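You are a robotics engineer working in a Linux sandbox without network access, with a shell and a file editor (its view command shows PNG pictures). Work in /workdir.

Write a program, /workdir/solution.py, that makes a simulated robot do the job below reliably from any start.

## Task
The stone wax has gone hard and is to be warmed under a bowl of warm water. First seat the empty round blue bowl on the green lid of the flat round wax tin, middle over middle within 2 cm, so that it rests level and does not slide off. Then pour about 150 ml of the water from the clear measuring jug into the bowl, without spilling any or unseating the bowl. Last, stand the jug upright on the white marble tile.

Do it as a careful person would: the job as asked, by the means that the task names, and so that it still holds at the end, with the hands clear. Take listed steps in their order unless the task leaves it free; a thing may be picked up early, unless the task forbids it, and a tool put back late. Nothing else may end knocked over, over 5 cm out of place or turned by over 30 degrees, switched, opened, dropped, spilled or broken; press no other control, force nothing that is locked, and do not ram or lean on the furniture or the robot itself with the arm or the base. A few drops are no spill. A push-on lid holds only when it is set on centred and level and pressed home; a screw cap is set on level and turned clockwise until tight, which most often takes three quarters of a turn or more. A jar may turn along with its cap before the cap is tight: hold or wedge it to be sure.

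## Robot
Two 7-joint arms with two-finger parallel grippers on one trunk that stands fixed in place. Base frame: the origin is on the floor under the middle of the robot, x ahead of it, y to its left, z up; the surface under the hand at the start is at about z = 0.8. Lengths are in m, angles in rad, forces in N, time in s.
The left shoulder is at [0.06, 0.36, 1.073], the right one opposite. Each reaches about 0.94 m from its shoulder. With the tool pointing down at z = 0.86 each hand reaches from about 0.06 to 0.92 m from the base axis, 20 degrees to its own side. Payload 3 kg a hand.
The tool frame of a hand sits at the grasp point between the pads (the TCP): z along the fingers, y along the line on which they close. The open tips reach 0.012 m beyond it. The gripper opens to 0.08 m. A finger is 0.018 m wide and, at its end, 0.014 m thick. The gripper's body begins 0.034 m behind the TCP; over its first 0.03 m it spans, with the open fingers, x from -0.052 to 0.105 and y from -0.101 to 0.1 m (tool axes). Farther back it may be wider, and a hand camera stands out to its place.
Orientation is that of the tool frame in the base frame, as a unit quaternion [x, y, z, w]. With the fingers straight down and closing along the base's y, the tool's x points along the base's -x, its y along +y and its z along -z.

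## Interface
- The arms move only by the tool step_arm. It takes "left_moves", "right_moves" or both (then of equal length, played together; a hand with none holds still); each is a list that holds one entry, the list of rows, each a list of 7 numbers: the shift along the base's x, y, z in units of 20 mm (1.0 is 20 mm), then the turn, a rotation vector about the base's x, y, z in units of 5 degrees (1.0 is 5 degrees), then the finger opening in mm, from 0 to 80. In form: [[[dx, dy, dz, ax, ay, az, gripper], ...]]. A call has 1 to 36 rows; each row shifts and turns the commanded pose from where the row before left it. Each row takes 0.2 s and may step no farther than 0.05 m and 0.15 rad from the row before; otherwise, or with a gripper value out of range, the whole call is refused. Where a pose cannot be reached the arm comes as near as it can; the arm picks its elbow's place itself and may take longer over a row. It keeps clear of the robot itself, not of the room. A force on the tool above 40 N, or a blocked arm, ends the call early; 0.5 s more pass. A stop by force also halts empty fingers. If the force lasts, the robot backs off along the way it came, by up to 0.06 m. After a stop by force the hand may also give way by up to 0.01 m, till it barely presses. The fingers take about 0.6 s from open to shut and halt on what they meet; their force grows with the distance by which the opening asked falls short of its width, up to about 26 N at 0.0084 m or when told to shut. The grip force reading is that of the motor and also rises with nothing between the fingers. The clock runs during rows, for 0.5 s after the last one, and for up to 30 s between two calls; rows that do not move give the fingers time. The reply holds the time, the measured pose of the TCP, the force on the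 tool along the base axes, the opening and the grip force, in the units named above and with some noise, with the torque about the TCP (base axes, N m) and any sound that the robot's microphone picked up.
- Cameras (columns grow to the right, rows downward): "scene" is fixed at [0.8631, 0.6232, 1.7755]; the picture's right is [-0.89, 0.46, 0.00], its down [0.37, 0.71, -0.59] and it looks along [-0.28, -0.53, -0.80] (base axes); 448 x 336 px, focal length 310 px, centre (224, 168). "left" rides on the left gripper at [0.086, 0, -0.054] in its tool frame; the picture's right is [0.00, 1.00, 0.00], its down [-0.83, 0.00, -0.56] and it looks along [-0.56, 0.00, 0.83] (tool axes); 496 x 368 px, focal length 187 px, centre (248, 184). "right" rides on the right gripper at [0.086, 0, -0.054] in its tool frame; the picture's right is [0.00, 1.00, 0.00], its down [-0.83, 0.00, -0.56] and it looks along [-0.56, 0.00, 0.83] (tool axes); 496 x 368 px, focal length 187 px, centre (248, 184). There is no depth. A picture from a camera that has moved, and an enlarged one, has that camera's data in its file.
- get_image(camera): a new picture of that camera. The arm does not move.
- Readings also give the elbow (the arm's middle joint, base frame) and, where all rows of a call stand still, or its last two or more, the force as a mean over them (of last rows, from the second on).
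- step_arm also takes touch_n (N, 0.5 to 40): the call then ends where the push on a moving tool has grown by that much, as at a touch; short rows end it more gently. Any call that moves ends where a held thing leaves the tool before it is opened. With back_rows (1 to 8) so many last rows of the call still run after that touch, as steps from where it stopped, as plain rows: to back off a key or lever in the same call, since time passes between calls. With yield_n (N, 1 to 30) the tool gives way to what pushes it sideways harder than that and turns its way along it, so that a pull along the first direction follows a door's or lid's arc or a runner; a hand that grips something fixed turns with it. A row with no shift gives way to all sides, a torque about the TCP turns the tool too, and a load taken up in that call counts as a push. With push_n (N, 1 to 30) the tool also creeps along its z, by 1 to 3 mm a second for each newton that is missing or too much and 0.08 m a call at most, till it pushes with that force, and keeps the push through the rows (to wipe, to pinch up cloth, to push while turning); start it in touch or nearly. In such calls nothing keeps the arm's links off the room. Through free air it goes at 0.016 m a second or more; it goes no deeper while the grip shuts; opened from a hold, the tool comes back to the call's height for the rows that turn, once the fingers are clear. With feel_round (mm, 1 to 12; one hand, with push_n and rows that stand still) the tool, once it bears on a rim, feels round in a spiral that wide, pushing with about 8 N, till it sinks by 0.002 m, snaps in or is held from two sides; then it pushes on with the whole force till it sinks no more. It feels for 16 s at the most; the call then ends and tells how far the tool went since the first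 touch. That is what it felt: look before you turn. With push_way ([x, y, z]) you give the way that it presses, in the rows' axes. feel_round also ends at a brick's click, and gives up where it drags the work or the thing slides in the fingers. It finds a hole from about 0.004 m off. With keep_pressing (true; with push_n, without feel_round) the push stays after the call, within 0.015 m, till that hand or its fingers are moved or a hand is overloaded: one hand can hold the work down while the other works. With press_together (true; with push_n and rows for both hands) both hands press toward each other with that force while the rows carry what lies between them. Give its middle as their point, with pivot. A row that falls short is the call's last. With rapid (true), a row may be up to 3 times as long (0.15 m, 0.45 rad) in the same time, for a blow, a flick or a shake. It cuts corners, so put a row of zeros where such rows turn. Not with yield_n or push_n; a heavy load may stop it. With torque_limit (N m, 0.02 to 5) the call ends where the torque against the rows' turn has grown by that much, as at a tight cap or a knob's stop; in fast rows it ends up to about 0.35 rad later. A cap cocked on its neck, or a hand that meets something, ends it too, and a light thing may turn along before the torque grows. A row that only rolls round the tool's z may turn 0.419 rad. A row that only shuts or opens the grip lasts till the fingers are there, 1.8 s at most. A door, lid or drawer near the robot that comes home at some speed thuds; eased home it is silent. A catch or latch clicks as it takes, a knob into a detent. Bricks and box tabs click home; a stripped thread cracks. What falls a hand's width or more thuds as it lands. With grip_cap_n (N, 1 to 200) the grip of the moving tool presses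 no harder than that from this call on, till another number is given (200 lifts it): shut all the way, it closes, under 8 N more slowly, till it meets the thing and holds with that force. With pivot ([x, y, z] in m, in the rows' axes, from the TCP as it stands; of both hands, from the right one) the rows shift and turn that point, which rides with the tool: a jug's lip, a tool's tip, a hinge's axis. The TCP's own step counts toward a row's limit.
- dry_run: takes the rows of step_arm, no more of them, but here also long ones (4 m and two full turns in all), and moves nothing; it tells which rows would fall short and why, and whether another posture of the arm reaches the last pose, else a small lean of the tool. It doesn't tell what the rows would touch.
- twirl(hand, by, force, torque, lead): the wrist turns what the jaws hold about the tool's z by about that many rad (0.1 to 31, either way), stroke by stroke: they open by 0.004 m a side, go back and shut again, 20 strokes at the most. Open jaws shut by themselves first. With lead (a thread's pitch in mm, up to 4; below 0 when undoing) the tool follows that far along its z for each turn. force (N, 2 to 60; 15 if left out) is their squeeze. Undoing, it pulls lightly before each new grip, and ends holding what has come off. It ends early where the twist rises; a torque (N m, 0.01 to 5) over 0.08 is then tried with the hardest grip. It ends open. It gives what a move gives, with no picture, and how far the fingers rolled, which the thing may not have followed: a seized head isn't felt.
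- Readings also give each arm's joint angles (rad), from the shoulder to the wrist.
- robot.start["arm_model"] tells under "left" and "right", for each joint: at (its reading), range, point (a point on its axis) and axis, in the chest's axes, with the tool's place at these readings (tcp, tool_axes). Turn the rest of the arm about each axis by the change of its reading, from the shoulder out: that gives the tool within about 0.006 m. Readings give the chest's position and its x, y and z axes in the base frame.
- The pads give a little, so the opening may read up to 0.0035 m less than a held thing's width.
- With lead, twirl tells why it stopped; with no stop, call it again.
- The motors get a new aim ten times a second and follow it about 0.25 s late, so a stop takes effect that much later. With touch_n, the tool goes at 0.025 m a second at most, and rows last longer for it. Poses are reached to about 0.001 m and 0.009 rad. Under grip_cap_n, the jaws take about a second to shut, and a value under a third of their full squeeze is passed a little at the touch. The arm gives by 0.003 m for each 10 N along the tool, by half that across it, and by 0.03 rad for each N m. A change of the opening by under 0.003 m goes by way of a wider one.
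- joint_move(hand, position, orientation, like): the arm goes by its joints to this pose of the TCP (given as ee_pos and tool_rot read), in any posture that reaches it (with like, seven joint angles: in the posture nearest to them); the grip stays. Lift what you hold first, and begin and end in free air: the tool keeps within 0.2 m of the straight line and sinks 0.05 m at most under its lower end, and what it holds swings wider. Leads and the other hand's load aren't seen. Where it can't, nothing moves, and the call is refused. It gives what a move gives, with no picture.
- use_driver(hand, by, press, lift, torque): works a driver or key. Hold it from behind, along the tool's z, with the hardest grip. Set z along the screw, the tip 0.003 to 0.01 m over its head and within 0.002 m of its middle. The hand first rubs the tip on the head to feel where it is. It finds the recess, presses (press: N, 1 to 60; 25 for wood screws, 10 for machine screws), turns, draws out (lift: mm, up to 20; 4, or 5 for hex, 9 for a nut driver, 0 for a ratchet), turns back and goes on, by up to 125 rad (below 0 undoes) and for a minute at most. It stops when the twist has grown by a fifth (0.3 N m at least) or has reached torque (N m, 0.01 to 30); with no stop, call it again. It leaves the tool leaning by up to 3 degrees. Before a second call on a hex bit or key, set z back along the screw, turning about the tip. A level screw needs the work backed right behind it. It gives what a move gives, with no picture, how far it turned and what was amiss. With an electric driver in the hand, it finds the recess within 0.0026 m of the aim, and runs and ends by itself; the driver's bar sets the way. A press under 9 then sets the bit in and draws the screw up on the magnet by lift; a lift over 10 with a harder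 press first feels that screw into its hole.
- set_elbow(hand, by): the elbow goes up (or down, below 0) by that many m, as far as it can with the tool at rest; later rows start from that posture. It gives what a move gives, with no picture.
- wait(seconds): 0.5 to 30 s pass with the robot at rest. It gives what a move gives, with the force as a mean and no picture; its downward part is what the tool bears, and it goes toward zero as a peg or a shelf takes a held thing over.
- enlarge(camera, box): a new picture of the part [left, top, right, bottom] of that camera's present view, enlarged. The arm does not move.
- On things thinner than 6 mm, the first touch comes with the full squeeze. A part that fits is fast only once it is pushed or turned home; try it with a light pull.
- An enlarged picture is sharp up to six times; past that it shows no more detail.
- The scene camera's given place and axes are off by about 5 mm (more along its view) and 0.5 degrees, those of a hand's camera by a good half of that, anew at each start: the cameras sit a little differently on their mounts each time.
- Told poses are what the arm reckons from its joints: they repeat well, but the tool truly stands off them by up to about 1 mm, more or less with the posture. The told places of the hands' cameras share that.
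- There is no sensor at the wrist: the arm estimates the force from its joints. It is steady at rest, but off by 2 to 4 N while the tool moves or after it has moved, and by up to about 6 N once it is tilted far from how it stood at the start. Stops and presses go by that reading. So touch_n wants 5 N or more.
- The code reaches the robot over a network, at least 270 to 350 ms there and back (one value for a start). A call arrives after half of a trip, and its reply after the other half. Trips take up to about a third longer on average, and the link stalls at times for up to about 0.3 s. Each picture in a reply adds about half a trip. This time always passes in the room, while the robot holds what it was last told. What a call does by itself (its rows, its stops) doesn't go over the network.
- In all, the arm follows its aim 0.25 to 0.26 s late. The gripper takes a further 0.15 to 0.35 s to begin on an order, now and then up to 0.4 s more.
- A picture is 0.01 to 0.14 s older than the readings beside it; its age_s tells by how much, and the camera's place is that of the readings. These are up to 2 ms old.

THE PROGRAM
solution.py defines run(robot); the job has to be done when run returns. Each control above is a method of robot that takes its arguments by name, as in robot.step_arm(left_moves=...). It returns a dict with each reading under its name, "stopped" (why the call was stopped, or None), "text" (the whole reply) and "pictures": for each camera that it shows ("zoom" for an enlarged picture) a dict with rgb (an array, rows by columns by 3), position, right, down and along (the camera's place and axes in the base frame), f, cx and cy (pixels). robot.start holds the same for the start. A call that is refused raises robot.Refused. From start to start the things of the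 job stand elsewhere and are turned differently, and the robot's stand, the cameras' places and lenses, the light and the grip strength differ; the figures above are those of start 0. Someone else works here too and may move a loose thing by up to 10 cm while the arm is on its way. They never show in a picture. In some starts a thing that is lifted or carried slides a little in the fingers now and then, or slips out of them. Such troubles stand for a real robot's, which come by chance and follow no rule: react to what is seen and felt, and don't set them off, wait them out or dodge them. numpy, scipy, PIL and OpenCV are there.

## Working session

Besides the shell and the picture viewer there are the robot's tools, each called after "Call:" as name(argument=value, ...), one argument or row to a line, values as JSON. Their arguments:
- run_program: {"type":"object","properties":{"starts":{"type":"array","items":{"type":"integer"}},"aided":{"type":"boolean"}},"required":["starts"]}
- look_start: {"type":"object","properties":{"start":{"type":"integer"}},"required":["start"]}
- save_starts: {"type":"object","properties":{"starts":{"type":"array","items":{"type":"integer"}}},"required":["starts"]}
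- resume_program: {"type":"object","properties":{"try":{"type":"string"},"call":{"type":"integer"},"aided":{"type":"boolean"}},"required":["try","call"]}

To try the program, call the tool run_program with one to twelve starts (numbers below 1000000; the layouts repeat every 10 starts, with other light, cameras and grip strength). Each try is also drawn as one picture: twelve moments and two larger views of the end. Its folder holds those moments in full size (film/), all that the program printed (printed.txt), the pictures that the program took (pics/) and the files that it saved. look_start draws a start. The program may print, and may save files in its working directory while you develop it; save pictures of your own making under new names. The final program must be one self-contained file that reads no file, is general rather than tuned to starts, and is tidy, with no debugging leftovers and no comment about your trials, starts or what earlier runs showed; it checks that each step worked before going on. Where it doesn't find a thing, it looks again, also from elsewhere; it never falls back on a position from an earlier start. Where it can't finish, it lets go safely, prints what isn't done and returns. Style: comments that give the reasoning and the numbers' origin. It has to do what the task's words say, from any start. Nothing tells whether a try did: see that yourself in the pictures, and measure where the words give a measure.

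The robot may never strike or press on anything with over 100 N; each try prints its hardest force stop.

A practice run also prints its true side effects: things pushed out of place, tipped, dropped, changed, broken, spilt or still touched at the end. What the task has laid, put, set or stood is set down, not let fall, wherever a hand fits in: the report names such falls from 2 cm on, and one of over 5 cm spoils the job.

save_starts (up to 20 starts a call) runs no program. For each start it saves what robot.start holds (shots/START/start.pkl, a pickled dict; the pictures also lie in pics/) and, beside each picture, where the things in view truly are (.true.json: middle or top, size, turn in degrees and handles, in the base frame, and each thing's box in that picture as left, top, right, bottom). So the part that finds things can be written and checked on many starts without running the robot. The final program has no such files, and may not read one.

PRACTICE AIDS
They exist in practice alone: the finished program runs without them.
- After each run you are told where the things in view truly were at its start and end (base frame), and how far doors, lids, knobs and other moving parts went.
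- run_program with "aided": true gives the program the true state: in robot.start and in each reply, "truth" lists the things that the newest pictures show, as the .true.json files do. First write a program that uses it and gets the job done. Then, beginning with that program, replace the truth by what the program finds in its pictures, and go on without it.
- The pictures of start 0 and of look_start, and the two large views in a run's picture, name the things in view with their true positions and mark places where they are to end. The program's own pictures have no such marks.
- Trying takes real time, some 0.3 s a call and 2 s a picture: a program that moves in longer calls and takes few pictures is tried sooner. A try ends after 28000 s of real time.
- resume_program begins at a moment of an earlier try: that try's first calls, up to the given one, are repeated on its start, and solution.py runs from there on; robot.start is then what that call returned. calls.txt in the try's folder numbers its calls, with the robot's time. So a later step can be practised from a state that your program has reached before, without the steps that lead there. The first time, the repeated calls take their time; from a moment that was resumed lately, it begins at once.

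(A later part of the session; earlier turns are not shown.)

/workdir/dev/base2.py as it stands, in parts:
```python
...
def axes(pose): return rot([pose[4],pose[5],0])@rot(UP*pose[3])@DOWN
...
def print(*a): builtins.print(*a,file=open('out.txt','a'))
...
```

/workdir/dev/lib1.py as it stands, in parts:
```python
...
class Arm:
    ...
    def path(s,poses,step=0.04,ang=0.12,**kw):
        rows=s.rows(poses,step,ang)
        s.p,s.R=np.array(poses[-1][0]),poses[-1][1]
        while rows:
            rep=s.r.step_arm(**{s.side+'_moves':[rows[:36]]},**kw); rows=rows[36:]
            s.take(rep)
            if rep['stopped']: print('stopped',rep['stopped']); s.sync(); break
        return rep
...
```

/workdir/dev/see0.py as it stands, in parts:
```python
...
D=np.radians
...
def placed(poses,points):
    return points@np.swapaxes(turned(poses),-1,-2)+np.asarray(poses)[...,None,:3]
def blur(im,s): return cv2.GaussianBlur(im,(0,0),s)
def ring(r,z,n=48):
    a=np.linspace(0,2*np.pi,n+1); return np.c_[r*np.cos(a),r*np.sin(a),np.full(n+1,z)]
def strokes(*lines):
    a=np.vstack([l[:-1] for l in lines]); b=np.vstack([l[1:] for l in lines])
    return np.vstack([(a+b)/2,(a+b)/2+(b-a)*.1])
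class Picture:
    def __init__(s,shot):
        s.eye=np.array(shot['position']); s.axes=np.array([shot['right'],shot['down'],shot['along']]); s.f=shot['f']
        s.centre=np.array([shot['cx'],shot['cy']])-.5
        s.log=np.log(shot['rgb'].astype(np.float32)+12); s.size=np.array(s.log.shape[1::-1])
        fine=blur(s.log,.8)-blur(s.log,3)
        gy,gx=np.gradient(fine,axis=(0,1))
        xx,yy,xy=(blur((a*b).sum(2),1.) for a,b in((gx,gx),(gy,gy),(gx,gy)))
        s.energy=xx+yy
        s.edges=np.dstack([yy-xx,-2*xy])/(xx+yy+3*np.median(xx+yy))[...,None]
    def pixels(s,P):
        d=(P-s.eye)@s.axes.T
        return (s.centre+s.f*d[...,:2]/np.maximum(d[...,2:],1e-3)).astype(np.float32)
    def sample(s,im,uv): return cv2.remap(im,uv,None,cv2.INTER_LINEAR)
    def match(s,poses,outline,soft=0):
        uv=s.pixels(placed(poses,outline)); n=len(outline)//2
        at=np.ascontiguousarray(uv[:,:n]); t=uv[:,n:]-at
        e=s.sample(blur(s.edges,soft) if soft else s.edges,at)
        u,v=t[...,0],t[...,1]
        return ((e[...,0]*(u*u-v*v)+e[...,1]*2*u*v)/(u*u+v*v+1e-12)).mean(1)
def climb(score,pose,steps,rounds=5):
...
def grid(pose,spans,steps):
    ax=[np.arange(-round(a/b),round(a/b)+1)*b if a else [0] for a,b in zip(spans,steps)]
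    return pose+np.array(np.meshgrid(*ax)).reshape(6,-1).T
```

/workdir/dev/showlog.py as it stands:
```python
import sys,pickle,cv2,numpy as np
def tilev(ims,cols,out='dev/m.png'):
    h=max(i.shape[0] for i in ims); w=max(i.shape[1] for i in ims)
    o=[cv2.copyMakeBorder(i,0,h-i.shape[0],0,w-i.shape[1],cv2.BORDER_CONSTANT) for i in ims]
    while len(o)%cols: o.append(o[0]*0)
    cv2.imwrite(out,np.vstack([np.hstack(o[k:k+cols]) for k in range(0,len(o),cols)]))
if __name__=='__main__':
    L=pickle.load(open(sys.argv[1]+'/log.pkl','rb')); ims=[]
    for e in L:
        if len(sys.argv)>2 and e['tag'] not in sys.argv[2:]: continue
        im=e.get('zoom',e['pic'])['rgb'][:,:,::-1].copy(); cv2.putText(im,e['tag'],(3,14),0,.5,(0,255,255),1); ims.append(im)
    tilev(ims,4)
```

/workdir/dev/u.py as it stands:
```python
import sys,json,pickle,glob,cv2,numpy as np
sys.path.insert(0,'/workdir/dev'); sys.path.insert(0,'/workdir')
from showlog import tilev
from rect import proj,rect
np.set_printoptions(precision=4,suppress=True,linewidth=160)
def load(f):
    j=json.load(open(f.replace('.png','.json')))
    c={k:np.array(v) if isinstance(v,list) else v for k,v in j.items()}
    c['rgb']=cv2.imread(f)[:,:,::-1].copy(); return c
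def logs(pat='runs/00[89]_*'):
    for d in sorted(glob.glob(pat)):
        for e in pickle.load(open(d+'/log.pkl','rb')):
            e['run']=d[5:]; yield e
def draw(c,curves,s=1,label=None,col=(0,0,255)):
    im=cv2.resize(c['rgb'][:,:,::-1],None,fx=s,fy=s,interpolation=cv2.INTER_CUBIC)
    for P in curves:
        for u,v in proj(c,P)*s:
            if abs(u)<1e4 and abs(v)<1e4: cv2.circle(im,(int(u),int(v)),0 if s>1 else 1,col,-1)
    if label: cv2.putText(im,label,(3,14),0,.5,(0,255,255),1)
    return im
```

View /workdir/dev/m.png

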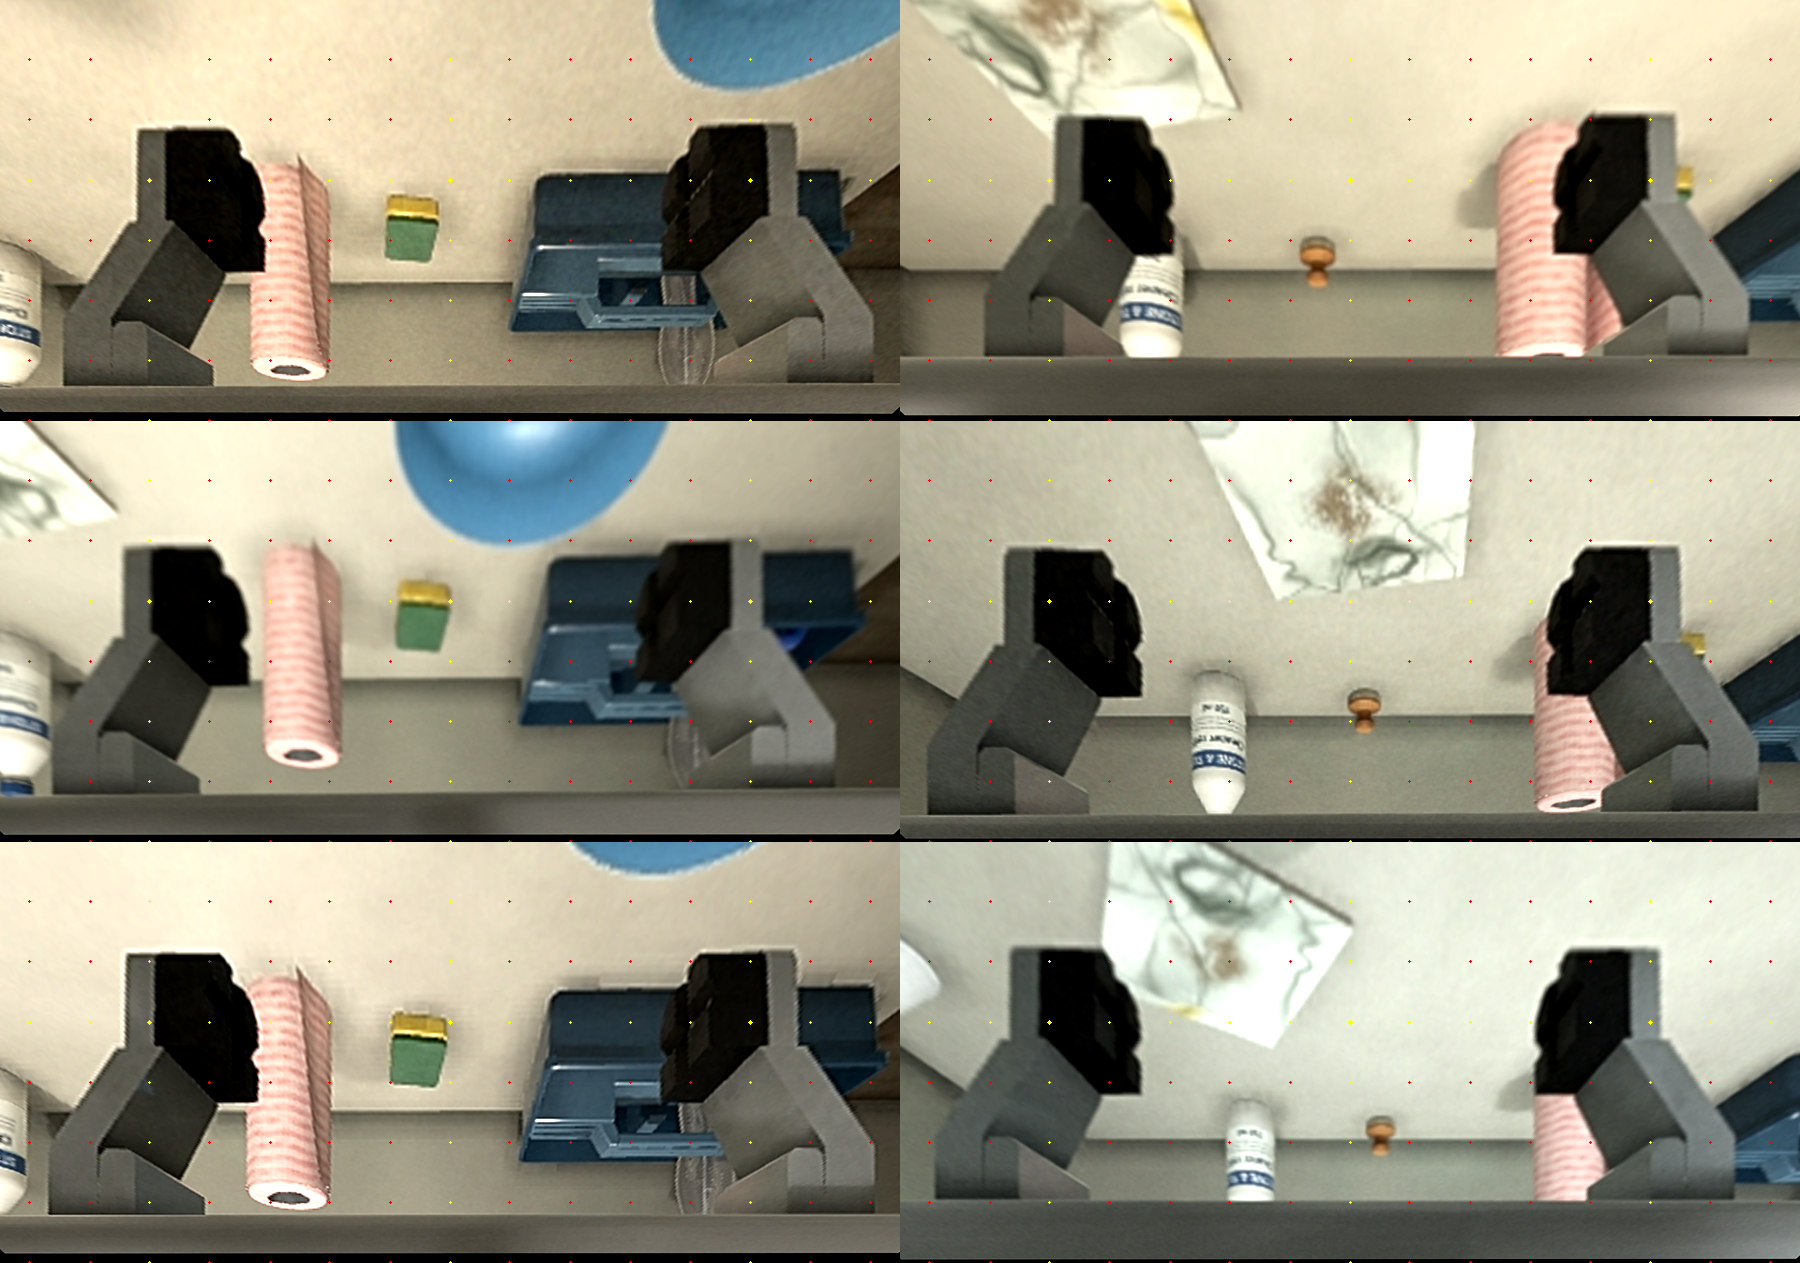

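```bash
cd /workdir; cat >> dev/see0.py <<'E'
def line(*corners,gap=.003):
    corners=np.array(corners,float)
    return np.vstack([np.linspace(a,b,max(1,round(np.linalg.norm(b-a)/gap)),endpoint=False) for a,b in zip(corners,corners[1:])]+[corners[-1:]])
FL=[[(.040,.0095),(.055,.0095),(.055,-.005)],[(.050,.0085),(.050,-.005)],[(.0572,-.0065),(.0675,-.022),(.0675,-.032)],[(.049,-.0062),(.0385,-.0145),(.0465,-.026)]]
def fingers(FL=FL): return strokes(*[line(*[(.009,s*y,z) for y,z in l],gap=.002) for l in FL for s in(1,-1)])
def mount(shot,p,R,FL=FL):
    P=Picture(shot); P.eye=R.T@(P.eye-p); P.axes=P.axes@R
    o=fingers(FL); G=grid(np.zeros(6),[.012]*3+[0]*3,[.001]*6)
    q=G[P.match(G,o,1).argmax()]
    q,s=climb(lambda x:P.match(x,o),q,[.0005]*3+[0]*3,3)
    return -q[:3],s,P
E
python3 - <<'E'
import sys,time; sys.path.insert(0,'dev')
from u import *; from see0 import *
from scipy.spatial.transform import Rotation as Rot
acc=0;n=0;E=[]
for s in range(20):
    S=pickle.load(open(f'shots/{s}/start.pkl','rb'))
    for side in('left','right'):
        c=S['pictures'][side]; R=Rot.from_quat(S[side+'_tool_rot']).as_matrix(); t=time.time()
        e,sc,P=mount(c,np.array(S[side+'_ee_pos']),R); E.append(np.r_[e*1000,sc])
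        xs=np.arange(-.075,.075,1e-4); ys=np.arange(.02,-.04,-1e-4)
        X=np.array([.009,0,0])-e+xs[None,:,None]*np.array([0,1,0])+ys[:,None,None]*np.array([0,0,1])
        acc=acc+P.sample(P.log,P.pixels(X)); n+=1
E=np.array(E); print(E.round(2).reshape(-1,8),E.mean(0),E.std(0),time.time()-t)
im=np.clip((np.exp(acc/n)-12)*1.8,0,255).astype(np.uint8)[:,:,::-1].copy()
for x in range(-7,8):
    for y in range(-3,2): cv2.circle(im,(int((x*.01+.075)*1e4),int((.02-y*.01)*1e4)),3,(0,255,255) if x%5==0 or y%5==0 else (0,0,255),-1)
for _,y,z in fingers()[:len(fingers())//2]: cv2.circle(im,(int((y+.075)*1e4),int((.02-z)*1e4)),2,(0,255,0),-1)
tilev([im],1)
E
```

```text
[[ 1.63 -2.75 -7.38  0.82  3.62 -0.5  -0.5   0.73]
 [ 0.25 -2.62  0.25  0.83  4.75 -2.5  -5.62  0.82]
 [-2.75  1.    1.63  0.78 -3.    1.25  2.12  0.74]
 [-1.88 -1.63 -0.88  0.82 -2.    0.38  3.    0.81]
 [ 2.75  1.63 -2.62  0.81 -1.75  1.25  2.    0.83]
 [ 2.88  1.13  0.75  0.78  4.38  2.38 -8.88  0.73]
 [-0.88  0.12  3.5   0.84  1.5   0.62 -7.12  0.76]
 [-0.38  2.38 -5.38  0.79  2.5   0.38 -0.25  0.79]
 [ 0.62 -1.63  2.38  0.81  2.   -0.38 -1.75  0.85]
 [-1.63 -0.12  1.    0.81  4.38 -1.38 -1.13  0.83]
 [ 2.38  2.25 -0.75  0.83 -4.25  2.    6.25  0.73]
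 [-3.25 -0.12 -0.5   0.84  4.75 -2.25 -6.38  0.8 ]
 [-1.   -1.5  -1.5   0.83  1.25  2.5  -3.88  0.83]
 [-0.12  1.63 -3.25  0.81  3.12  0.12 -0.25  0.65]
 [ 2.   -1.   -0.25  0.84 -0.   -1.25 -4.88  0.7 ]
 [-0.25 -1.   -2.38  0.65  0.25 -2.5  -2.38  0.72]
 [-0.5  -1.75 -1.13  0.82 -0.    0.62 -0.25  0.8 ]
 [ 6.    1.25 -8.25  0.84  1.75  0.5  -1.13  0.78]
 [ 0.5  -0.12  2.12  0.75  7.12 -0.12 -2.    0.76]
 [ 0.25  1.63 -1.13  0.83 -0.5  -1.13  2.75  0.81]] [ 0.9125 -0.0312 -1.35    0.7901] [2.5823 1.5211 3.3728 0.0501] 0.21114730834960938
```

View /workdir/dev/m.png

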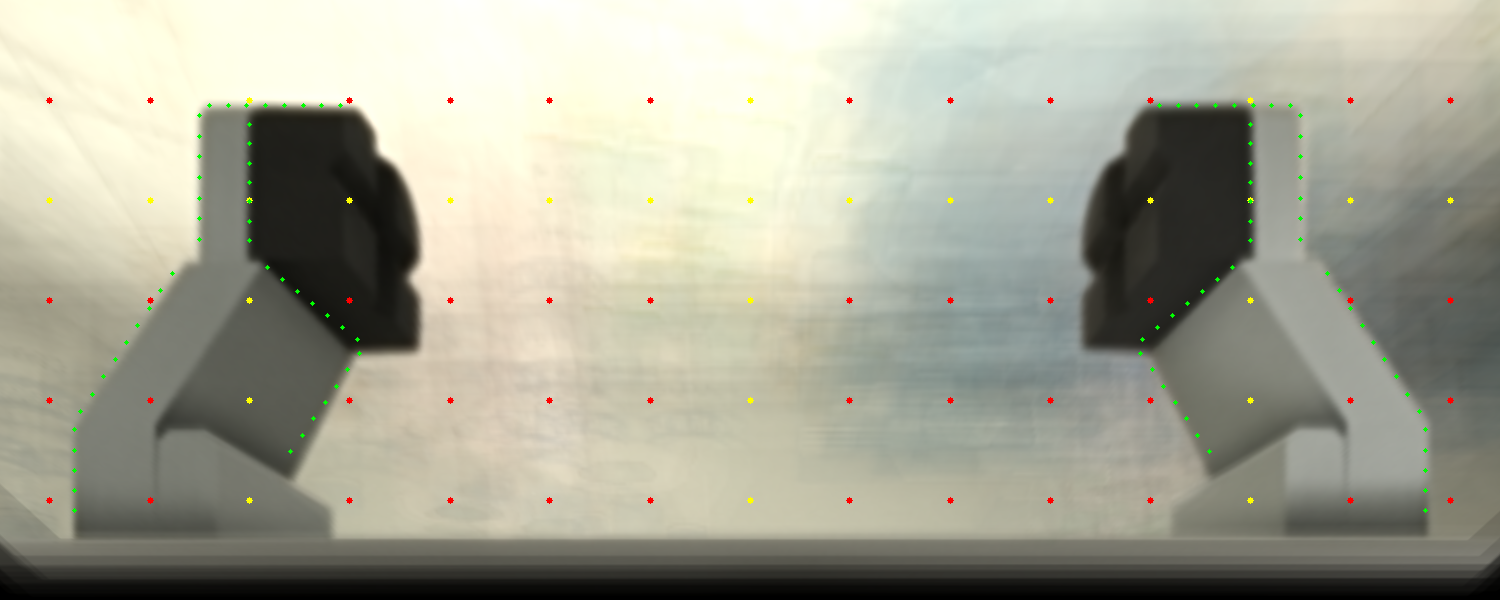

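```bash
cd /workdir; cat >> dev/see0.py <<'E'
FL[:]=[[(.040,.0095),(.055,.0095),(.055,-.005)],[(.050,.0085),(.050,-.005)],[(.0565,-.0065),(.0675,-.022),(.0675,-.032)],[(.0492,-.0062),(.0397,-.0153),(.0460,-.0275)]]
def jug_outline():
    a=np.linspace(-np.pi,np.pi,73); r=.0592+.012*np.exp(-(a/.29)**2)
    rim=np.c_[r*np.cos(a),r*np.sin(a),np.full(73,.145)]
    handle=line((-.062,.011,.137),(-.094,.011,.137),(-.096,.008,.135),(-.096,-.008,.135),(-.094,-.011,.137),(-.062,-.011,.137))
    return strokes(rim,handle)
E
python3 - <<'E'
import sys,time; sys.path.insert(0,'dev')
from u import *; from see0 import *
from scipy.spatial.transform import Rotation as Rot
M={}; A=[]
for e in logs():
    side=e['cam']
    if side=='scene': continue
    R=Rot.from_quat(e['rep'][side+'_tool_rot']).as_matrix()
    if e['tag'].startswith('survey'):
        M[side],sc,_=mount(e['pic'],np.array(e['rep'][side+'_ee_pos']),R)
    if e['tag']!='jugtop' : continue
    T=e['truth']['measuring jug']
    if T['tilt']>0 or abs(T['foot_top_z'][0]-.8)>.002: continue
    h=D(T['yaw']); ex=np.array([np.cos(h),np.sin(h),0])
    p=np.r_[np.array(T['centre'][:2])-.0125*ex[:2],.8,h+np.pi,0,0]
    out=[]
    for k in(0,1):
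        P=Picture(e['zoom']); P.eye=P.eye+k*R@M[side]
        ow=strokes(ring(.051,.043)); G=grid(p,[.01,.01,0,0,0,0],[.001,.001,.002,0,0,0]); w=G[P.match(G,ow).argmax()]
        o=jug_outline(); G=grid(w,[.003,.003,.008,np.pi,0,0],[.0015,.0015,.004,D(3),0,0]); S=P.match(G,o); q=G[S.argmax()]
        other=S[abs((G[:,3]-q[3]+np.pi)%(2*np.pi)-np.pi)>.3].max()
        q,s=climb(lambda x:P.match(x,o),q,[.001,.001,.001,.02,0,0]); d=q-p; d[3]=(d[3]+np.pi)%(2*np.pi)-np.pi
        out+=[*(R.T@d[:3]*1000),np.degrees(d[3])]
    w,sw=climb(lambda x:P.match(x,ow),w,[.001,.001,.001,0,0,0])
    A.append(out); print(e['run'],(M[side]*1000).round(1),np.round(out,1),round(s,2),round(S.max()-other,2),((w-p)*1000)[2].round(1))
print(np.mean(A,0),np.std(A,0))
E
```

```text
008_start21 [ 0.5 -2.9  7.5] [ 0.5  5.7 -3.  -0.5  1.   2.9  4.3 -0.6] 0.76 0.21 -0.6
008_start21 [ 0.5 -2.9  7.5] [ 0.2  5.6 -2.5 -0.7  0.8  2.8  5.  -0.7] 0.75 0.22 3.6
008_start23 [ 3.4 -0.5  2.6] [-1.1  1.3  2.6 -0.6  5.   0.7  2.3 -0.2] 0.67 0.14 -4.3
008_start23 [ 3.4 -0.5  2.6] [-0.2  0.4  0.  -0.1  3.  -0.   2.8 -0.1] 0.63 0.16 -0.9
008_start29 [ 1.9  1.1 -5. ] [-2.9 -3.7  9.4  1.4 -1.1 -2.6  4.4  1.4] 0.83 0.25 -4.1
008_start29 [ 1.9  1.1 -5. ] [-0.3 -3.8  6.5  0.4  1.3 -2.6  1.8  0.4] 0.8 0.25 -7.6
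009_start30 [ 2.6  1.  -0.6] [ 1.7 -0.6  3.9  0.1  4.2  0.3  2.1  0.1] 0.76 0.24 0.8
009_start30 [ 2.6  1.  -0.6] [ 1.5 -1.1  0.9 -0.1  4.1 -0.1  0.3 -0.1] 0.67 0.14 -3.1
009_start30 [ 2.6  1.  -0.6] [-4.1 -0.3  4.1 -0.4 -2.5  0.9  4.5 -0.4] 0.46 0.12 -8.8
009_start32 [ 0.1 -4.  -1.4] [ 2.   7.   2.2 -0.3  2.4  2.7  0.2 -0.3] 0.78 0.27 -0.1
009_start32 [ 0.1 -4.  -1.4] [2.5 7.2 1.4 0.1 2.6 3.4 0.3 0.2] 0.79 0.28 1.2
009_start34 [ 4.8  2.1 -2.6] [ 0.  -2.9  3.   0.9  4.8 -0.8  0.3  0.9] 0.47 0.12 0.7
009_start34 [ 4.8  2.1 -2.6] [ 1.8 -1.7  1.8  0.2  6.5  0.4 -0.7  0.3] 0.41 0.11 0.4
009_start35 [ 2.1 -0.4 -0.2] [-2.3  1.8 -1.2 -0.9  0.2  1.4  0.4 -0.2] 0.8 0.26 0.1
009_start35 [ 2.1 -0.4 -0.2] [-2.9  2.3  2.5  0.  -0.8  1.8  2.2 -0.1] 0.78 0.23 -0.6
009_start36 [ 2.3 -2.4 -1.2] [-1.5  4.1  6.5 -0.1  1.   1.6  5.  -1.3] 0.57 0.2 -0.1
009_start36 [ 2.3 -2.4 -1.2] [-1.5  3.8  6.2 -1.5  0.8  1.4  4.9 -1.5] 0.55 0.17 1.2
009_start37 [-0.1 -0.5  0.6] [ 0.4 -0.6  3.5  0.3  0.2 -1.1  4.2  0.3] 0.43 0.1 0.5
009_start37 [-0.1 -0.5  0.6] [ 2.3 -2.2 -1.3 25.9  2.2 -2.4 -0.1  1.4] 0.37 0.01 1.1
009_start38 [-0.4  0.5  3.1] [ 2.6 -3.4 -3.1  0.7  2.2 -2.9 -0.   0.7] 0.66 0.22 0.4
009_start38 [-0.4  0.5  3.1] [ 2.4 -2.8 -2.9  0.4  2.1 -2.2  0.1  0.4] 0.65 0.22 0.4
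009_start41 [ 5.   1.1 -0.9] [-4.4  2.1  4.9 -0.9  0.6  3.2  4.1 -0.9] 0.63 0.16 -0.4
009_start41 [ 5.   1.1 -0.9] [-2.9  1.   0.1 -1.8  2.1  2.2 -0.8 -1.8] 0.53 0.11 0.7
009_start43 [-2.1  0.2  1.8] [ 4.  -0.4  0.2 -0.3  1.9 -0.2  2.  -0.3] 0.78 0.22 -1.5
009_start43 [-2.1  0.2  1.8] [ 5.1 -0.8 -0.8  0.2  1.7  0.   2.1 -0.4] 0.79 0.23 -2.8
009_start43 [-2.1  0.2  1.8] [ 3.   0.2  1.2 -0.9  3.4 -0.5  1.   0.6] 0.78 0.21 -1.8
009_start45 [-2.5  3.9 -4. ] [ 2.3 -1.8  2.  -0.9 -0.1  2.1 -2.2 -0.9] 0.69 0.22 0.3
009_start45 [-2.5  3.9 -4. ] [ 2.1 -2.   4.4 -0.3 -0.3  2.   0.3 -0.2] 0.69 0.24 0.3
009_start48 [ 2.4 -1.4  1.5] [-0.8  0.2 -1.7  0.   1.5 -1.1 -0.2 -0.1] 0.43 0.15 2.2
009_start48 [ 2.4 -1.4  1.5] [-4.3  0.2  2.1  1.4 -1.9 -1.1  3.6  1.4] 0.46 0.14 0.8
009_start49 [ 5.1 -2.4 -0.8] [-5.5 -0.8  4.   1.4  2.6 -2.9  0.4  0.4] 0.72 0.23 -3.6
009_start49 [ 5.1 -2.4 -0.8] [-5.4 -0.6  4.   1.3  2.5 -2.7  0.5  0.6] 0.71 0.19 -4.6
[-0.1743  0.4171  1.8972  0.7704  1.6874  0.2106  1.7296 -0.0293] [2.7791 2.9654 3.0534 4.5734 1.9656 1.9441 1.9951 0.7679]
```

```bash
cd /workdir; cat > dev/t2.py <<'E'
import sys,time; sys.path.insert(0,'dev')
from u import *; from see0 import *
from scipy.spatial.transform import Rotation as Rot
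def field(P,s1,s2,s3,fl,gray=False):
    L=P.log.mean(2,keepdims=True) if gray else P.log
    fine=(blur(L,s1)-blur(L,s2)).reshape(L.shape)
    gy,gx=np.gradient(fine,axis=(0,1))
    xx,yy,xy=(blur((a*b).sum(2),s3) for a,b in((gx,gx),(gy,gy),(gx,gy)))
    P.edges=np.dstack([yy-xx,-2*xy])/(xx+yy+fl*np.median(xx+yy))[...,None]
data=[]
for e in logs():
    if e['tag']!='jugtop' : continue
    T=e['truth']['measuring jug']
    if T['tilt']>0 or abs(T['foot_top_z'][0]-.8)>.002: continue
    h=D(T['yaw']); ex=np.array([np.cos(h),np.sin(h),0])
    p=np.r_[np.array(T['centre'][:2])-.0125*ex[:2],.8,h+np.pi,0,0]
    P=Picture(e['zoom']); o=jug_outline(); G=grid(p,[.009,.009,.012,0,0,0],[.0015,.0015,.003,D(3),0,0]); q=G[P.match(G,o).argmax()]
    q,s=climb(lambda x:P.match(x,o),q,[.001,.001,.001,.02,0,0]); data.append((e['run'],P,q))
o=jug_outline()
for cfg in [(.8,3,1,3),(.8,3,1,1),(.8,3,1,3,1),(.8,3,1,1,1),(1.2,3,1,1),(1.2,3,1,1,1),(1.2,4,1,3,1),(1.2,2,1,1,1),(1.6,3,1,1,1),(1.2,3,1.6,1,1),(1.,2,1.5,1,1),(1.,2,1.5,.3,1)]:
    Z=[]
    for r,P,q in data:
        field(P,*cfg); G=grid(q,[0,0,0,np.pi,0,0],[1,1,1,D(2),0,0]); S=P.match(G,o); far=abs(G[:,3]-q[3])>.3
        Z.append([S[~far].max()-S[far].max(),(S[~far].max()-S[far].mean())/S[far].std()])
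    Z=np.array(Z); print(cfg,np.sort(Z[:,0])[:4],np.sort(Z[:,1])[:4].round(1),Z.mean(0))
E
python3 dev/t2.py
```

```text
(0.8, 3, 1, 3) [0.0606 0.1117 0.115  0.1216] [6.2 6.8 7.4 7.4] [ 0.2174 14.5748]
(0.8, 3, 1, 1) [0.0962 0.1311 0.1379 0.1537] [6.5 6.6 8.1 9. ] [ 0.2389 14.0311]
(0.8, 3, 1, 3, 1) [0.0672 0.1132 0.1241 0.13  ] [6.3 6.8 7.6 7.7] [ 0.2228 14.5355]
(0.8, 3, 1, 1, 1) [0.1021 0.1322 0.1397 0.1646] [6.5 6.6 8.2 9.2] [ 0.2422 13.7669]
(1.2, 3, 1, 1) [0.1004 0.1009 0.1404 0.1626] [5.8 6.1 8.6 8.6] [ 0.239  13.6276]
(1.2, 3, 1, 1, 1) [0.1013 0.1046 0.1425 0.1672] [5.8 6.1 8.5 8.7] [ 0.2409 13.3339]
(1.2, 4, 1, 3, 1) [0.0676 0.0723 0.1308 0.1346] [5.5 5.9 6.6 7.5] [ 0.2257 14.076 ]
(1.2, 2, 1, 1, 1) [0.1063 0.1204 0.1345 0.1659] [6.3 6.5 8.3 9.5] [ 0.2381 13.3957]
(1.6, 3, 1, 1, 1) [0.068  0.0855 0.1375 0.1468] [4.8 5.5 7.1 7.6] [ 0.2318 12.631 ]
(1.2, 3, 1.6, 1, 1) [0.0809 0.0985 0.1294 0.1548] [5.6 6.2 8.6 8.7] [ 0.2277 13.7374]
(1.0, 2, 1.5, 1, 1) [0.0811 0.1221 0.1278 0.1525] [5.8 7.3 8.5 9.7] [ 0.2257 13.8559]
(1.0, 2, 1.5, 0.3, 1) [0.1002 0.1252 0.1341 0.1676] [5.9 6.7 8.3 9.8] [ 0.2334 12.8835]
```

```bash
cd /workdir; sed -i 's/xx+yy+3\*np.median/xx+yy+1.5*np.median/' dev/see0.py; cat > dev/t3.py <<'E'
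import sys,time; sys.path.insert(0,'dev')
from u import *; from see0 import *
def disc(r,z): return np.vstack([ring(r*k,z,12)[:-1] for k in(.35,.65,.9)])
sq=lambda h,z,gap: line((h,h,z),(-h,h,z),(-h,-h,z),(h,-h,z),(h,h,z),gap=gap)
TH={'water bowl':(strokes(ring(.094,.081)),disc(.085,.081),ring(.125,.081),0),
    'wax tin lid':(strokes(ring(.0455,.031,32),ring(.039,.031,32)),disc(.036,.031),ring(.07,.02),0),
    'measuring jug':(strokes(ring(.051,.043,32)),disc(.045,.043),ring(.075,.03),0),
    'marble floor tile':(strokes(sq(.1,.009,.02)),disc(.1,.009),sq(.12,0,.04),np.pi/4)}
def peaks(P,o,turn,n=8):
    G=grid(np.array([.75,0,.8,0,0,0]),[.42,.8,0,turn,0,0],[.008,.008,1,D(7.5),1,1]) if not turn else grid(np.array([.75,0,.8,0,0,0]),[.42,.8,0,turn,0,0],[.012,.012,1,D(9),1,1])
    uv=P.pixels(G[:,:3]); G=G[((uv>0)&(uv<P.size)).all(1)]
    soft=1.0 if not turn else 1.5
    S=np.concatenate([P.match(g,o,soft) for g in np.array_split(G,len(G)//4000+1)])
    out=[]
    for _ in range(n):
        k=S.argmax(); q,s=climb(lambda x:P.match(x,o),G[k],[.004,.004,0,.06*(turn>0),0,0],3); out.append((s,q)); S[np.linalg.norm(G[:,:2]-G[k,:2],axis=1)<.04]=-1
    return sorted(out,key=lambda x:-x[0])
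def col(P,q,pts): return np.median(P.sample(P.log,P.pixels(placed(q[None],pts)))[0],0)
def desc(P,q,i,o):
    a,b=col(P,q,i),col(P,q,o); return np.array([a[2]-a[0],(a-b).mean(),(a-b)[2]-(a-b)[0],(a-b)[1]-(a-b)[0]]).round(2)
if __name__=='__main__':
  for name,(o,i,ou,turn) in TH.items():
    print(name)
    for e in logs():
        if e['tag']!=('surveyL' if 'bowl' in name else 'surveyR'): continue
        P=Picture(e['pic']); T=e['truth'][name]; c=np.array(T['centre'][:2]); t=time.time()
        if 'jug' in name: c-=.0125*np.array([np.cos(D(T['yaw'])),np.sin(D(T['yaw']))])
        pk=peaks(P,o,turn); t=time.time()-t
        good=[x for x in pk if np.linalg.norm(x[1][:2]-c)<.02]; bad=[x for x in pk if np.linalg.norm(x[1][:2]-c)>=.03]
        print(e['run'][-2:],*[(round(s,2),((q[:2]-c)*1000).round(),desc(P,q,i,ou)) for s,q in good[:1]+bad[:1]],round(t,1))
E
python3 dev/t3.py | sed 's/array//g; s/np.float[0-9]*//g; s/  */ /g'
```

```text
water bowl
21 ((0.97), ([1., 2.]), ([ 0.5 , -0.29, 0.65, 0.37], dtype=float32)) ((0.56), ([362., -6.]), ([0.3 , 0.19, 0.04, 0.05], dtype=float32)) 0.1
23 ((0.85), ([-7., 3.]), ([ 0.48, -0.2 , 0.69, 0.41], dtype=float32)) ((0.48), ([ 28., -571.]), ([-0.16, 0.1 , 0.05, 0.03], dtype=float32)) 0.1
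29 ((0.89), ([ 1., -3.]), ([ 0.55, -0.08, 0.67, 0.4 ], dtype=float32)) ((0.47), ([ 34., -562.]), ([-0.08, 0.09, 0.04, 0.03], dtype=float32)) 0.1
30 ((0.94), ([-1., -3.]), ([ 0.49, -0.29, 0.65, 0.37], dtype=float32)) ((0.48), ([514., 47.]), ([ 0.16, -0.15, 0.12, 0.12], dtype=float32)) 0.1
32 ((0.92), ([-6., -3.]), ([ 0.53, -0.27, 0.66, 0.38], dtype=float32)) ((0.55), ([ 68., -645.]), ([-0.09, 0.1 , 0.03, 0.03], dtype=float32)) 0.1
34 ((0.93), ([0., 2.]), ([ 0.48, -0.25, 0.67, 0.41], dtype=float32)) ((0.54), ([ -8., -424.]), ([-0.16, 0.11, 0.04, 0.03], dtype=float32)) 0.1
35 ((0.93), ([2., 4.]), ([ 0.6 , -0.52, 0.65, 0.38], dtype=float32)) ((0.5), ([478., 129.]), ([0.41, 0.19, 0.07, 0.05], dtype=float32)) 0.1
36 ((0.94), ([ 0., -5.]), ([ 0.47, -0.35, 0.7 , 0.41], dtype=float32)) ((0.48), ([ 167., -498.]), ([-0.17, 0.14, 0.06, 0.03], dtype=float32)) 0.1
37 ((0.9), ([-3., 2.]), ([ 0.66, -0.33, 0.68, 0.41], dtype=float32)) ((0.43), ([ 109., -465.]), ([0.02, 0.14, 0.03, 0.02], dtype=float32)) 0.1
38 ((0.94), ([-2., 2.]), ([ 0.65, -0.3 , 0.68, 0.41], dtype=float32)) ((0.46), ([326., 297.]), ([ 0.44, -0.07, 0. , -0. ], dtype=float32)) 0.1
41 ((0.95), ([ 3., -1.]), ([ 0.55, -0.29, 0.64, 0.39], dtype=float32)) ((0.51), ([ 118., -722.]), ([-0.04, 0.19, 0.06, 0.03], dtype=float32)) 0.1
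43 ((0.88), ([ 1., -2.]), ([ 0.62, -0.21, 0.69, 0.4 ], dtype=float32)) ((0.53), ([ 37., -586.]), ([-0.03, 0.11, 0.04, 0.02], dtype=float32)) 0.1
45 ((0.93), ([2., 1.]), ([ 0.53, -0.53, 0.65, 0.39], dtype=float32)) ((0.52), ([476., 126.]), ([0.35, 0.2 , 0.07, 0.05], dtype=float32)) 0.1
48 ((0.94), ([-1., -2.]), ([ 0.6 , -0.29, 0.68, 0.4 ], dtype=float32)) ((0.52), ([319., 230.]), ([0.38, 0.1 , 0.04, 0.03], dtype=float32)) 0.1
49 ((0.86), ([-4., -1.]), ([ 0.51, -0.09, 0.68, 0.4 ], dtype=float32)) ((0.5), ([241., -23.]), ([ 0.32, 0.25, -0.03, 0.01], dtype=float32)) 0.1
wax tin lid
21 ((0.86), ([ 0., 15.]), ([-0.15, -0.72, 0.02, 0.14], dtype=float32)) ((0.72), ([-151., -454.]), ([-0.07, 0.07, 0.07, 0.04], dtype=float32)) 0.1
23 ((0.9), ([4., 6.]), ([-0.19, -0.78, 0.01, 0.13], dtype=float32)) ((0.6), ([-150., -401.]), ([-0.13, -0.06, 0.09, 0.06], dtype=float32)) 0.1
29 ((0.89), ([ 3., -5.]), ([ 0.03, -0.79, 0.02, 0.14], dtype=float32)) ((0.58), ([ -83., -183.]), ([ 0.08, -0.01, 0.08, 0.04], dtype=float32)) 0.1
30 ((0.89), ([1., 2.]), ([-0.14, -0.77, 0.02, 0.14], dtype=float32)) ((0.7), ([ -50., -494.]), ([-0.09, -0.11, 0.09, 0.06], dtype=float32)) 0.1
32 ((0.87), ([0., 9.]), ([-0.12, -0.8 , 0.02, 0.14], dtype=float32)) ((0.52), ([ 153., -722.]), ([-0.08, 0.36, 0.08, 0.02], dtype=float32)) 0.1
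34 ((0.84), ([4., 1.]), ([-0.16, -0.77, -0. , 0.12], dtype=float32)) ((0.52), ([395., 189.]), ([-0.08, -0.45, 0.11, 0.24], dtype=float32)) 0.1
35 ((0.92), ([3., 1.]), ([-0.05, -0.72, 0.03, 0.12], dtype=float32)) ((0.6), ([-121., -396.]), ([-0. , -0.18, 0.06, 0.04], dtype=float32)) 0.1
36 ((0.86), ([3., 6.]), ([-0.23, -0.72, -0.04, 0.08], dtype=float32)) ((0.58), ([-134., -471.]), ([-0.11, -0.12, 0.08, 0.05], dtype=float32)) 0.1
37 ((0.87), ([2., 9.]), ([-0.12, -0.69, -0.01, 0.11], dtype=float32)) ((0.48), ([ 224., -713.]), ([-0.05, 0.31, 0.07, 0. ], dtype=float32)) 0.1
38 ((0.87), ([2., 6.]), ([-0.04, -0.75, -0.02, 0.1 ], dtype=float32)) ((0.58), ([-156., -222.]), ([ 0.07, -0.1 , 0.09, 0.05], dtype=float32)) 0.1
41 ((0.84), ([5., 6.]), ([-0.15, -0.73, -0. , 0.12], dtype=float32)) ((0.67), ([-147., -458.]), ([-0.05, 0.06, 0.07, 0.04], dtype=float32)) 0.1
43 ((0.91), ([0., 4.]), ([-0.03, -0.78, 0.02, 0.14], dtype=float32)) ((0.71), ([-152., -397.]), ([ 0.05, -0.06, 0.09, 0.06], dtype=float32)) 0.1
45 ((0.91), ([-3., -2.]), ([-0.07, -0.75, 0.03, 0.14], dtype=float32)) ((0.51), ([-125., -398.]), ([-0.01, -0.17, 0.07, 0.04], dtype=float32)) 0.1
48 ((0.88), ([ 7., 11.]), ([-0.05, -0.73, -0.02, 0.12], dtype=float32)) ((0.47), ([290., 204.]), ([ 0.04, -0.49, 0.11, 0.27], dtype=float32)) 0.1
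49 ((0.88), ([9., 5.]), ([-0.14, -0.8 , 0.01, 0.13], dtype=float32)) ((0.53), ([ -81., -176.]), ([-0.09, -0.06, 0.08, 0.03], dtype=float32)) 0.1
measuring jug
21 ((0.87), ([-2., -0.]), ([-0.07, 0.04, 0.08, 0.05], dtype=float32)) ((0.83), ([137., 451.]), ([-0.27, -0.7 , -0.12, 0.05], dtype=float32)) 0.1
23 ((0.82), ([ 2., -4.]), ([-0.13, -0.08, 0.08, 0.04], dtype=float32)) ((0.84), ([137., 394.]), ([-0.32, -0.71, -0.12, 0.06], dtype=float32)) 0.1
29 ((0.76), ([ 5., -5.]), ([ 0.08, -0.04, 0.08, 0.04], dtype=float32)) ((0.85), ([ 80., 160.]), ([-0.12, -0.65, -0.12, 0.03], dtype=float32)) 0.1
30 ((0.82), ([-1., -1.]), ([-0.08, -0.16, 0.08, 0.06], dtype=float32)) ((0.87), ([ 43., 477.]), ([-0.28, -0.72, -0.12, 0.04], dtype=float32)) 0.1
32 ((0.68), ([-6., 10.]), ([-0.06, -0.11, 0.09, 0.05], dtype=float32)) ((0.85), ([ 83., 305.]), ([-0.21, -0.76, -0.08, 0.05], dtype=float32)) 0.1
34 ((0.51), ([-2., -3.]), ([-0.07, -0.21, 0.1 , 0.06], dtype=float32)) ((0.76), ([ 59., 282.]), ([-0.3 , -0.72, -0.14, 0.04], dtype=float32)) 0.1
35 ((0.84), ([4., 2.]), ([-0. , -0.17, 0.08, 0.05], dtype=float32)) ((0.84), ([126., 389.]), ([-0.17, -0.66, -0.08, 0.04], dtype=float32)) 0.1
36 ((0.75), ([0., 3.]), ([-0.1 , -0.19, 0.09, 0.07], dtype=float32)) ((0.84), ([126., 458.]), ([-0.29, -0.66, -0.11, 0.03], dtype=float32)) 0.1
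37 ((0.68), ([ 3., -1.]), ([-0.02, -0.27, 0.06, 0.04], dtype=float32)) ((0.76), ([ 21., 398.]), ([-0.19, -0.56, -0.08, 0.02], dtype=float32)) 0.1
38 ((0.79), ([ 1., -5.]), ([ 0.07, -0.08, 0.08, 0.05], dtype=float32)) ((0.82), ([141., 206.]), ([-0.11, -0.72, -0.09, 0.04], dtype=float32)) 0.1
41 ((0.88), ([ 3., -1.]), ([-0.05, 0.04, 0.07, 0.04], dtype=float32)) ((0.82), ([140., 439.]), ([-0.31, -0.67, -0.17, -0. ], dtype=float32)) 0.1
43 ((0.88), ([-3., -2.]), ([ 0.04, -0.09, 0.09, 0.05], dtype=float32)) ((0.86), ([138., 389.]), ([-0.16, -0.71, -0.11, 0.02], dtype=float32)) 0.1
45 ((0.78), ([-0., 0.]), ([-0.01, -0.18, 0.09, 0.06], dtype=float32)) ((0.79), ([120., 386.]), ([-0.1 , -0.72, -0.01, 0.09], dtype=float32)) 0.1
48 ((0.66), ([0., 3.]), ([ 0.06, -0.09, 0.08, 0.06], dtype=float32)) ((0.79), ([147., 211.]), ([-0.14, -0.68, -0.11, 0.03], dtype=float32)) 0.1
49 ((0.81), ([ 7., -2.]), ([-0.08, -0.06, 0.08, 0.04], dtype=float32)) ((0.86), ([ 81., 170.]), ([-0.28, -0.73, -0.13, 0.03], dtype=float32)) 0.1
marble floor tile
21 ((0.78), ([4., 3.]), ([-0.12, 0.15, 0.05, 0.03], dtype=float32)) ((0.59), ([363., 955.]), ([ 0.22, 0.39, -0.08, -0.02], dtype=float32)) 0.4
23 ((0.76), ([7., 2.]), ([-0.18, 0.07, 0.03, 0.02], dtype=float32)) ((0.54), ([263., 896.]), ([0.26, 0.25, 0.07, 0.02], dtype=float32)) 0.4
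29 ((0.84), ([ 4., -7.]), ([0.03, 0.07, 0.03, 0.02], dtype=float32)) ((0.56), ([242., 713.]), ([0.47, 0.27, 0.05, 0.05], dtype=float32)) 0.4
30 ((0.82), ([1., 1.]), ([-0.13, 0.05, 0.03, 0.02], dtype=float32)) ((0.56), ([370., 793.]), ([ 0.31, 0.27, 0.03, -0. ], dtype=float32)) 0.4
32 ((0.86), ([-1., 4.]), ([-0.1 , 0.11, 0.05, 0.02], dtype=float32)) ((0.51), ([266., 845.]), ([ 0.16, -0.5 , -0.05, -0.05], dtype=float32)) 0.4
34 ((0.69), ([ 1., -1.]), ([-0.13, 0.08, 0.02, 0.02], dtype=float32)) ((0.51), ([ 6., 611.]), ([ 0.51, -0.07, 0.34, 0.2 ], dtype=float32)) 0.4
35 ((0.88), ([ 5., -2.]), ([-0.07, 0.12, 0.03, 0.02], dtype=float32)) ((0.56), ([ 342., 1072.]), ([ 0.37, 0.34, -0. , 0.02], dtype=float32)) 0.4
36 ((0.76), ([-0., 0.]), ([-0.15, 0.13, 0.05, 0.04], dtype=float32)) ((0.52), ([195., 760.]), ([0.29, 0.24, 0.11, 0.05], dtype=float32)) 0.4
37 ((0.72), ([6., 1.]), ([-0.09, 0.09, 0.01, 0.01], dtype=float32)) ((0.47), ([-267., -399.]), ([-0.13, 0.47, 0. , -0.01], dtype=float32)) 0.4
38 ((0.86), ([1., 0.]), ([0.01, 0.13, 0.03, 0.03], dtype=float32)) ((0.56), ([-63., 702.]), ([ 0.68, -0.1 , 0.53, 0.28], dtype=float32)) 0.4
41 ((0.79), ([ 6., -1.]), ([-0.1 , 0.16, 0.06, 0.04], dtype=float32)) ((0.55), ([318., 947.]), ([0.3 , 0.32, 0.04, 0.08], dtype=float32)) 0.4
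43 ((0.79), ([ 4., -2.]), ([-0.02, 0.08, 0.03, 0.03], dtype=float32)) ((0.62), ([258., 890.]), ([0.41, 0.25, 0.06, 0.04], dtype=float32)) 0.3
45 ((0.85), ([-2., 0.]), ([-0.06, 0.11, 0.04, 0.03], dtype=float32)) ((0.58), ([ 280., 1071.]), ([0.37, 0.23, 0.11, 0.06], dtype=float32)) 0.4
48 ((0.82), ([5., 4.]), ([-0.01, 0.12, 0.02, 0.01], dtype=float32)) ((0.48), ([243., 852.]), ([ 0.31, -0.8 , 0.34, 0.16], dtype=float32)) 0.3
49 ((0.8), ([11., -0.]), ([-0.13, 0.09, 0.03, 0.02], dtype=float32)) ((0.56), ([255., 733.]), ([0.29, 0.27, 0.05, 0.07], dtype=float32)) 0.4
```

```bash
cd /workdir; cat >> dev/see0.py <<'E'
def arc(r,z,half,n):
    a=np.linspace(-half,half,n+1); return np.c_[r*np.cos(a),r*np.sin(a),np.full(n+1,z)]
def calibrated(pat='runs/00[89]_*'):
    from u import logs
    M={}
    for e in logs(pat):
        side=e['cam']
        if side=='scene': continue
        R=Rotation.from_quat(e['rep'][side+'_tool_rot']).as_matrix(); e['R']=R; e['p']=np.array(e['rep'][side+'_ee_pos'])
        if e['tag'].startswith('survey'): M[side]=mount(e['pic'],e['p'],R)[0]-[.001,0,.001]
        for k in('pic','zoom'):
            if k in e: e[k]['position']=np.array(e[k]['position'])+R@M[side]
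        yield e
E
python3 - <<'E'
import sys,time; sys.path.insert(0,'dev')
from u import *; from see0 import *
pickle.dump(list(calibrated()),open('dev/cal.pkl','wb'))
ims=[]
for e in pickle.load(open('dev/cal.pkl','rb')):
    if e['tag'] not in('tin','tinunder','seated'): continue
    c=np.array(e['truth']['wax tin lid']['centre'][:2]); P=Picture(e['zoom']); d=P.eye[:2]-c
    p=np.r_[c,.8,np.arctan2(d[1],d[0]),0,0]
    L=[arc(.042,0,1.3,16),arc(.0455,.019,1.3,16),arc(.0455,.029,1.3,16)]
    if e['tag']=='tin': L=L[:2]+[ring(.0455,.029,36),ring(.039,.031,36)]
    o=strokes(*L); G=grid(p,[.015,.015,0,0,0,0],[.001]*6); S=P.match(G,o); q=G[S.argmax()]
    far=np.linalg.norm(G[:,:2]-q[:2],axis=1)>.006
    print(e['run'][-2:],e['tag'],((q-p)[:2]*1000).round(1),S.max().round(2),S[far].max().round(2))
    if e['run'][-2:] in('35','43','37','49') and len(ims)<12:
        z=dict(e['zoom']); z['rgb']=(255*(z['rgb']/255)**.6).astype(np.uint8)
        im=draw(z,[placed(q,l) for l in L],2); u,v=(P.pixels(q[:3]+[0,0,.02])*2).astype(int); ims.append(im[max(0,v-200):v+200,max(0,u-300):u+300])
tilev(ims,3)
E
```

```text
21 tin [1. 3.] 0.91 0.69
21 tinunder [0. 2.] 0.79 0.66
21 seated [ 0. -1.] 0.52 0.46
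23 tin [0. 2.] 0.9 0.62
23 tinunder [0. 1.] 0.87 0.73
23 seated [0. 1.] 0.7 0.54
29 tin [3. 2.] 0.84 0.61
29 tinunder [10. 12.] 0.5 0.46
29 seated [ 2. -6.] 0.29 0.29
30 tin [1. 0.] 0.91 0.64
30 tinunder [1. 0.] 0.86 0.73
30 tin [1. 1.] 0.91 0.64
30 tinunder [0. 0.] 0.86 0.79
30 seated [0. 0.] 0.73 0.58
32 tin [2. 2.] 0.88 0.6
32 tinunder [2. 2.] 0.8 0.65
32 tin [2. 1.] 0.88 0.6
32 tinunder [1. 1.] 0.69 0.5
32 seated [-12.  -7.] 0.38 0.34
34 tin [1. 1.] 0.74 0.48
34 tinunder [0. 1.] 0.47 0.34
34 seated [-11. -13.] 0.27 0.25
35 tin [3. 2.] 0.91 0.68
35 tinunder [2. 1.] 0.79 0.62
35 seated [-3.  0.] 0.49 0.45
36 tin [3. 0.] 0.82 0.59
36 tinunder [1. 0.] 0.79 0.71
36 seated [ 1. -1.] 0.57 0.42
37 tin [6. 3.] 0.77 0.58
37 tinunder [4. 2.] 0.6 0.5
37 seated [ 4. -2.] 0.31 0.31
38 tin [2. 2.] 0.8 0.56
38 tinunder [1. 1.] 0.73 0.65
38 seated [-3.  2.] 0.44 0.39
41 tin [3. 3.] 0.85 0.59
41 tinunder [2. 2.] 0.8 0.63
41 seated [-1.  2.] 0.48 0.43
43 tin [3. 2.] 0.91 0.67
43 tinunder [2. 1.] 0.87 0.78
43 seated [2. 2.] 0.75 0.62
45 tin [3. 2.] 0.87 0.58
45 tinunder [3. 1.] 0.64 0.48
45 seated [-11.  -5.] 0.34 0.34
48 tin [4. 4.] 0.69 0.5
48 tinunder [3. 3.] 0.66 0.54
48 seated [1. 2.] 0.36 0.35
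49 tin [4. 0.] 0.89 0.65
49 tinunder [3. 1.] 0.8 0.7
49 seated [2. 0.] 0.71 0.51
```

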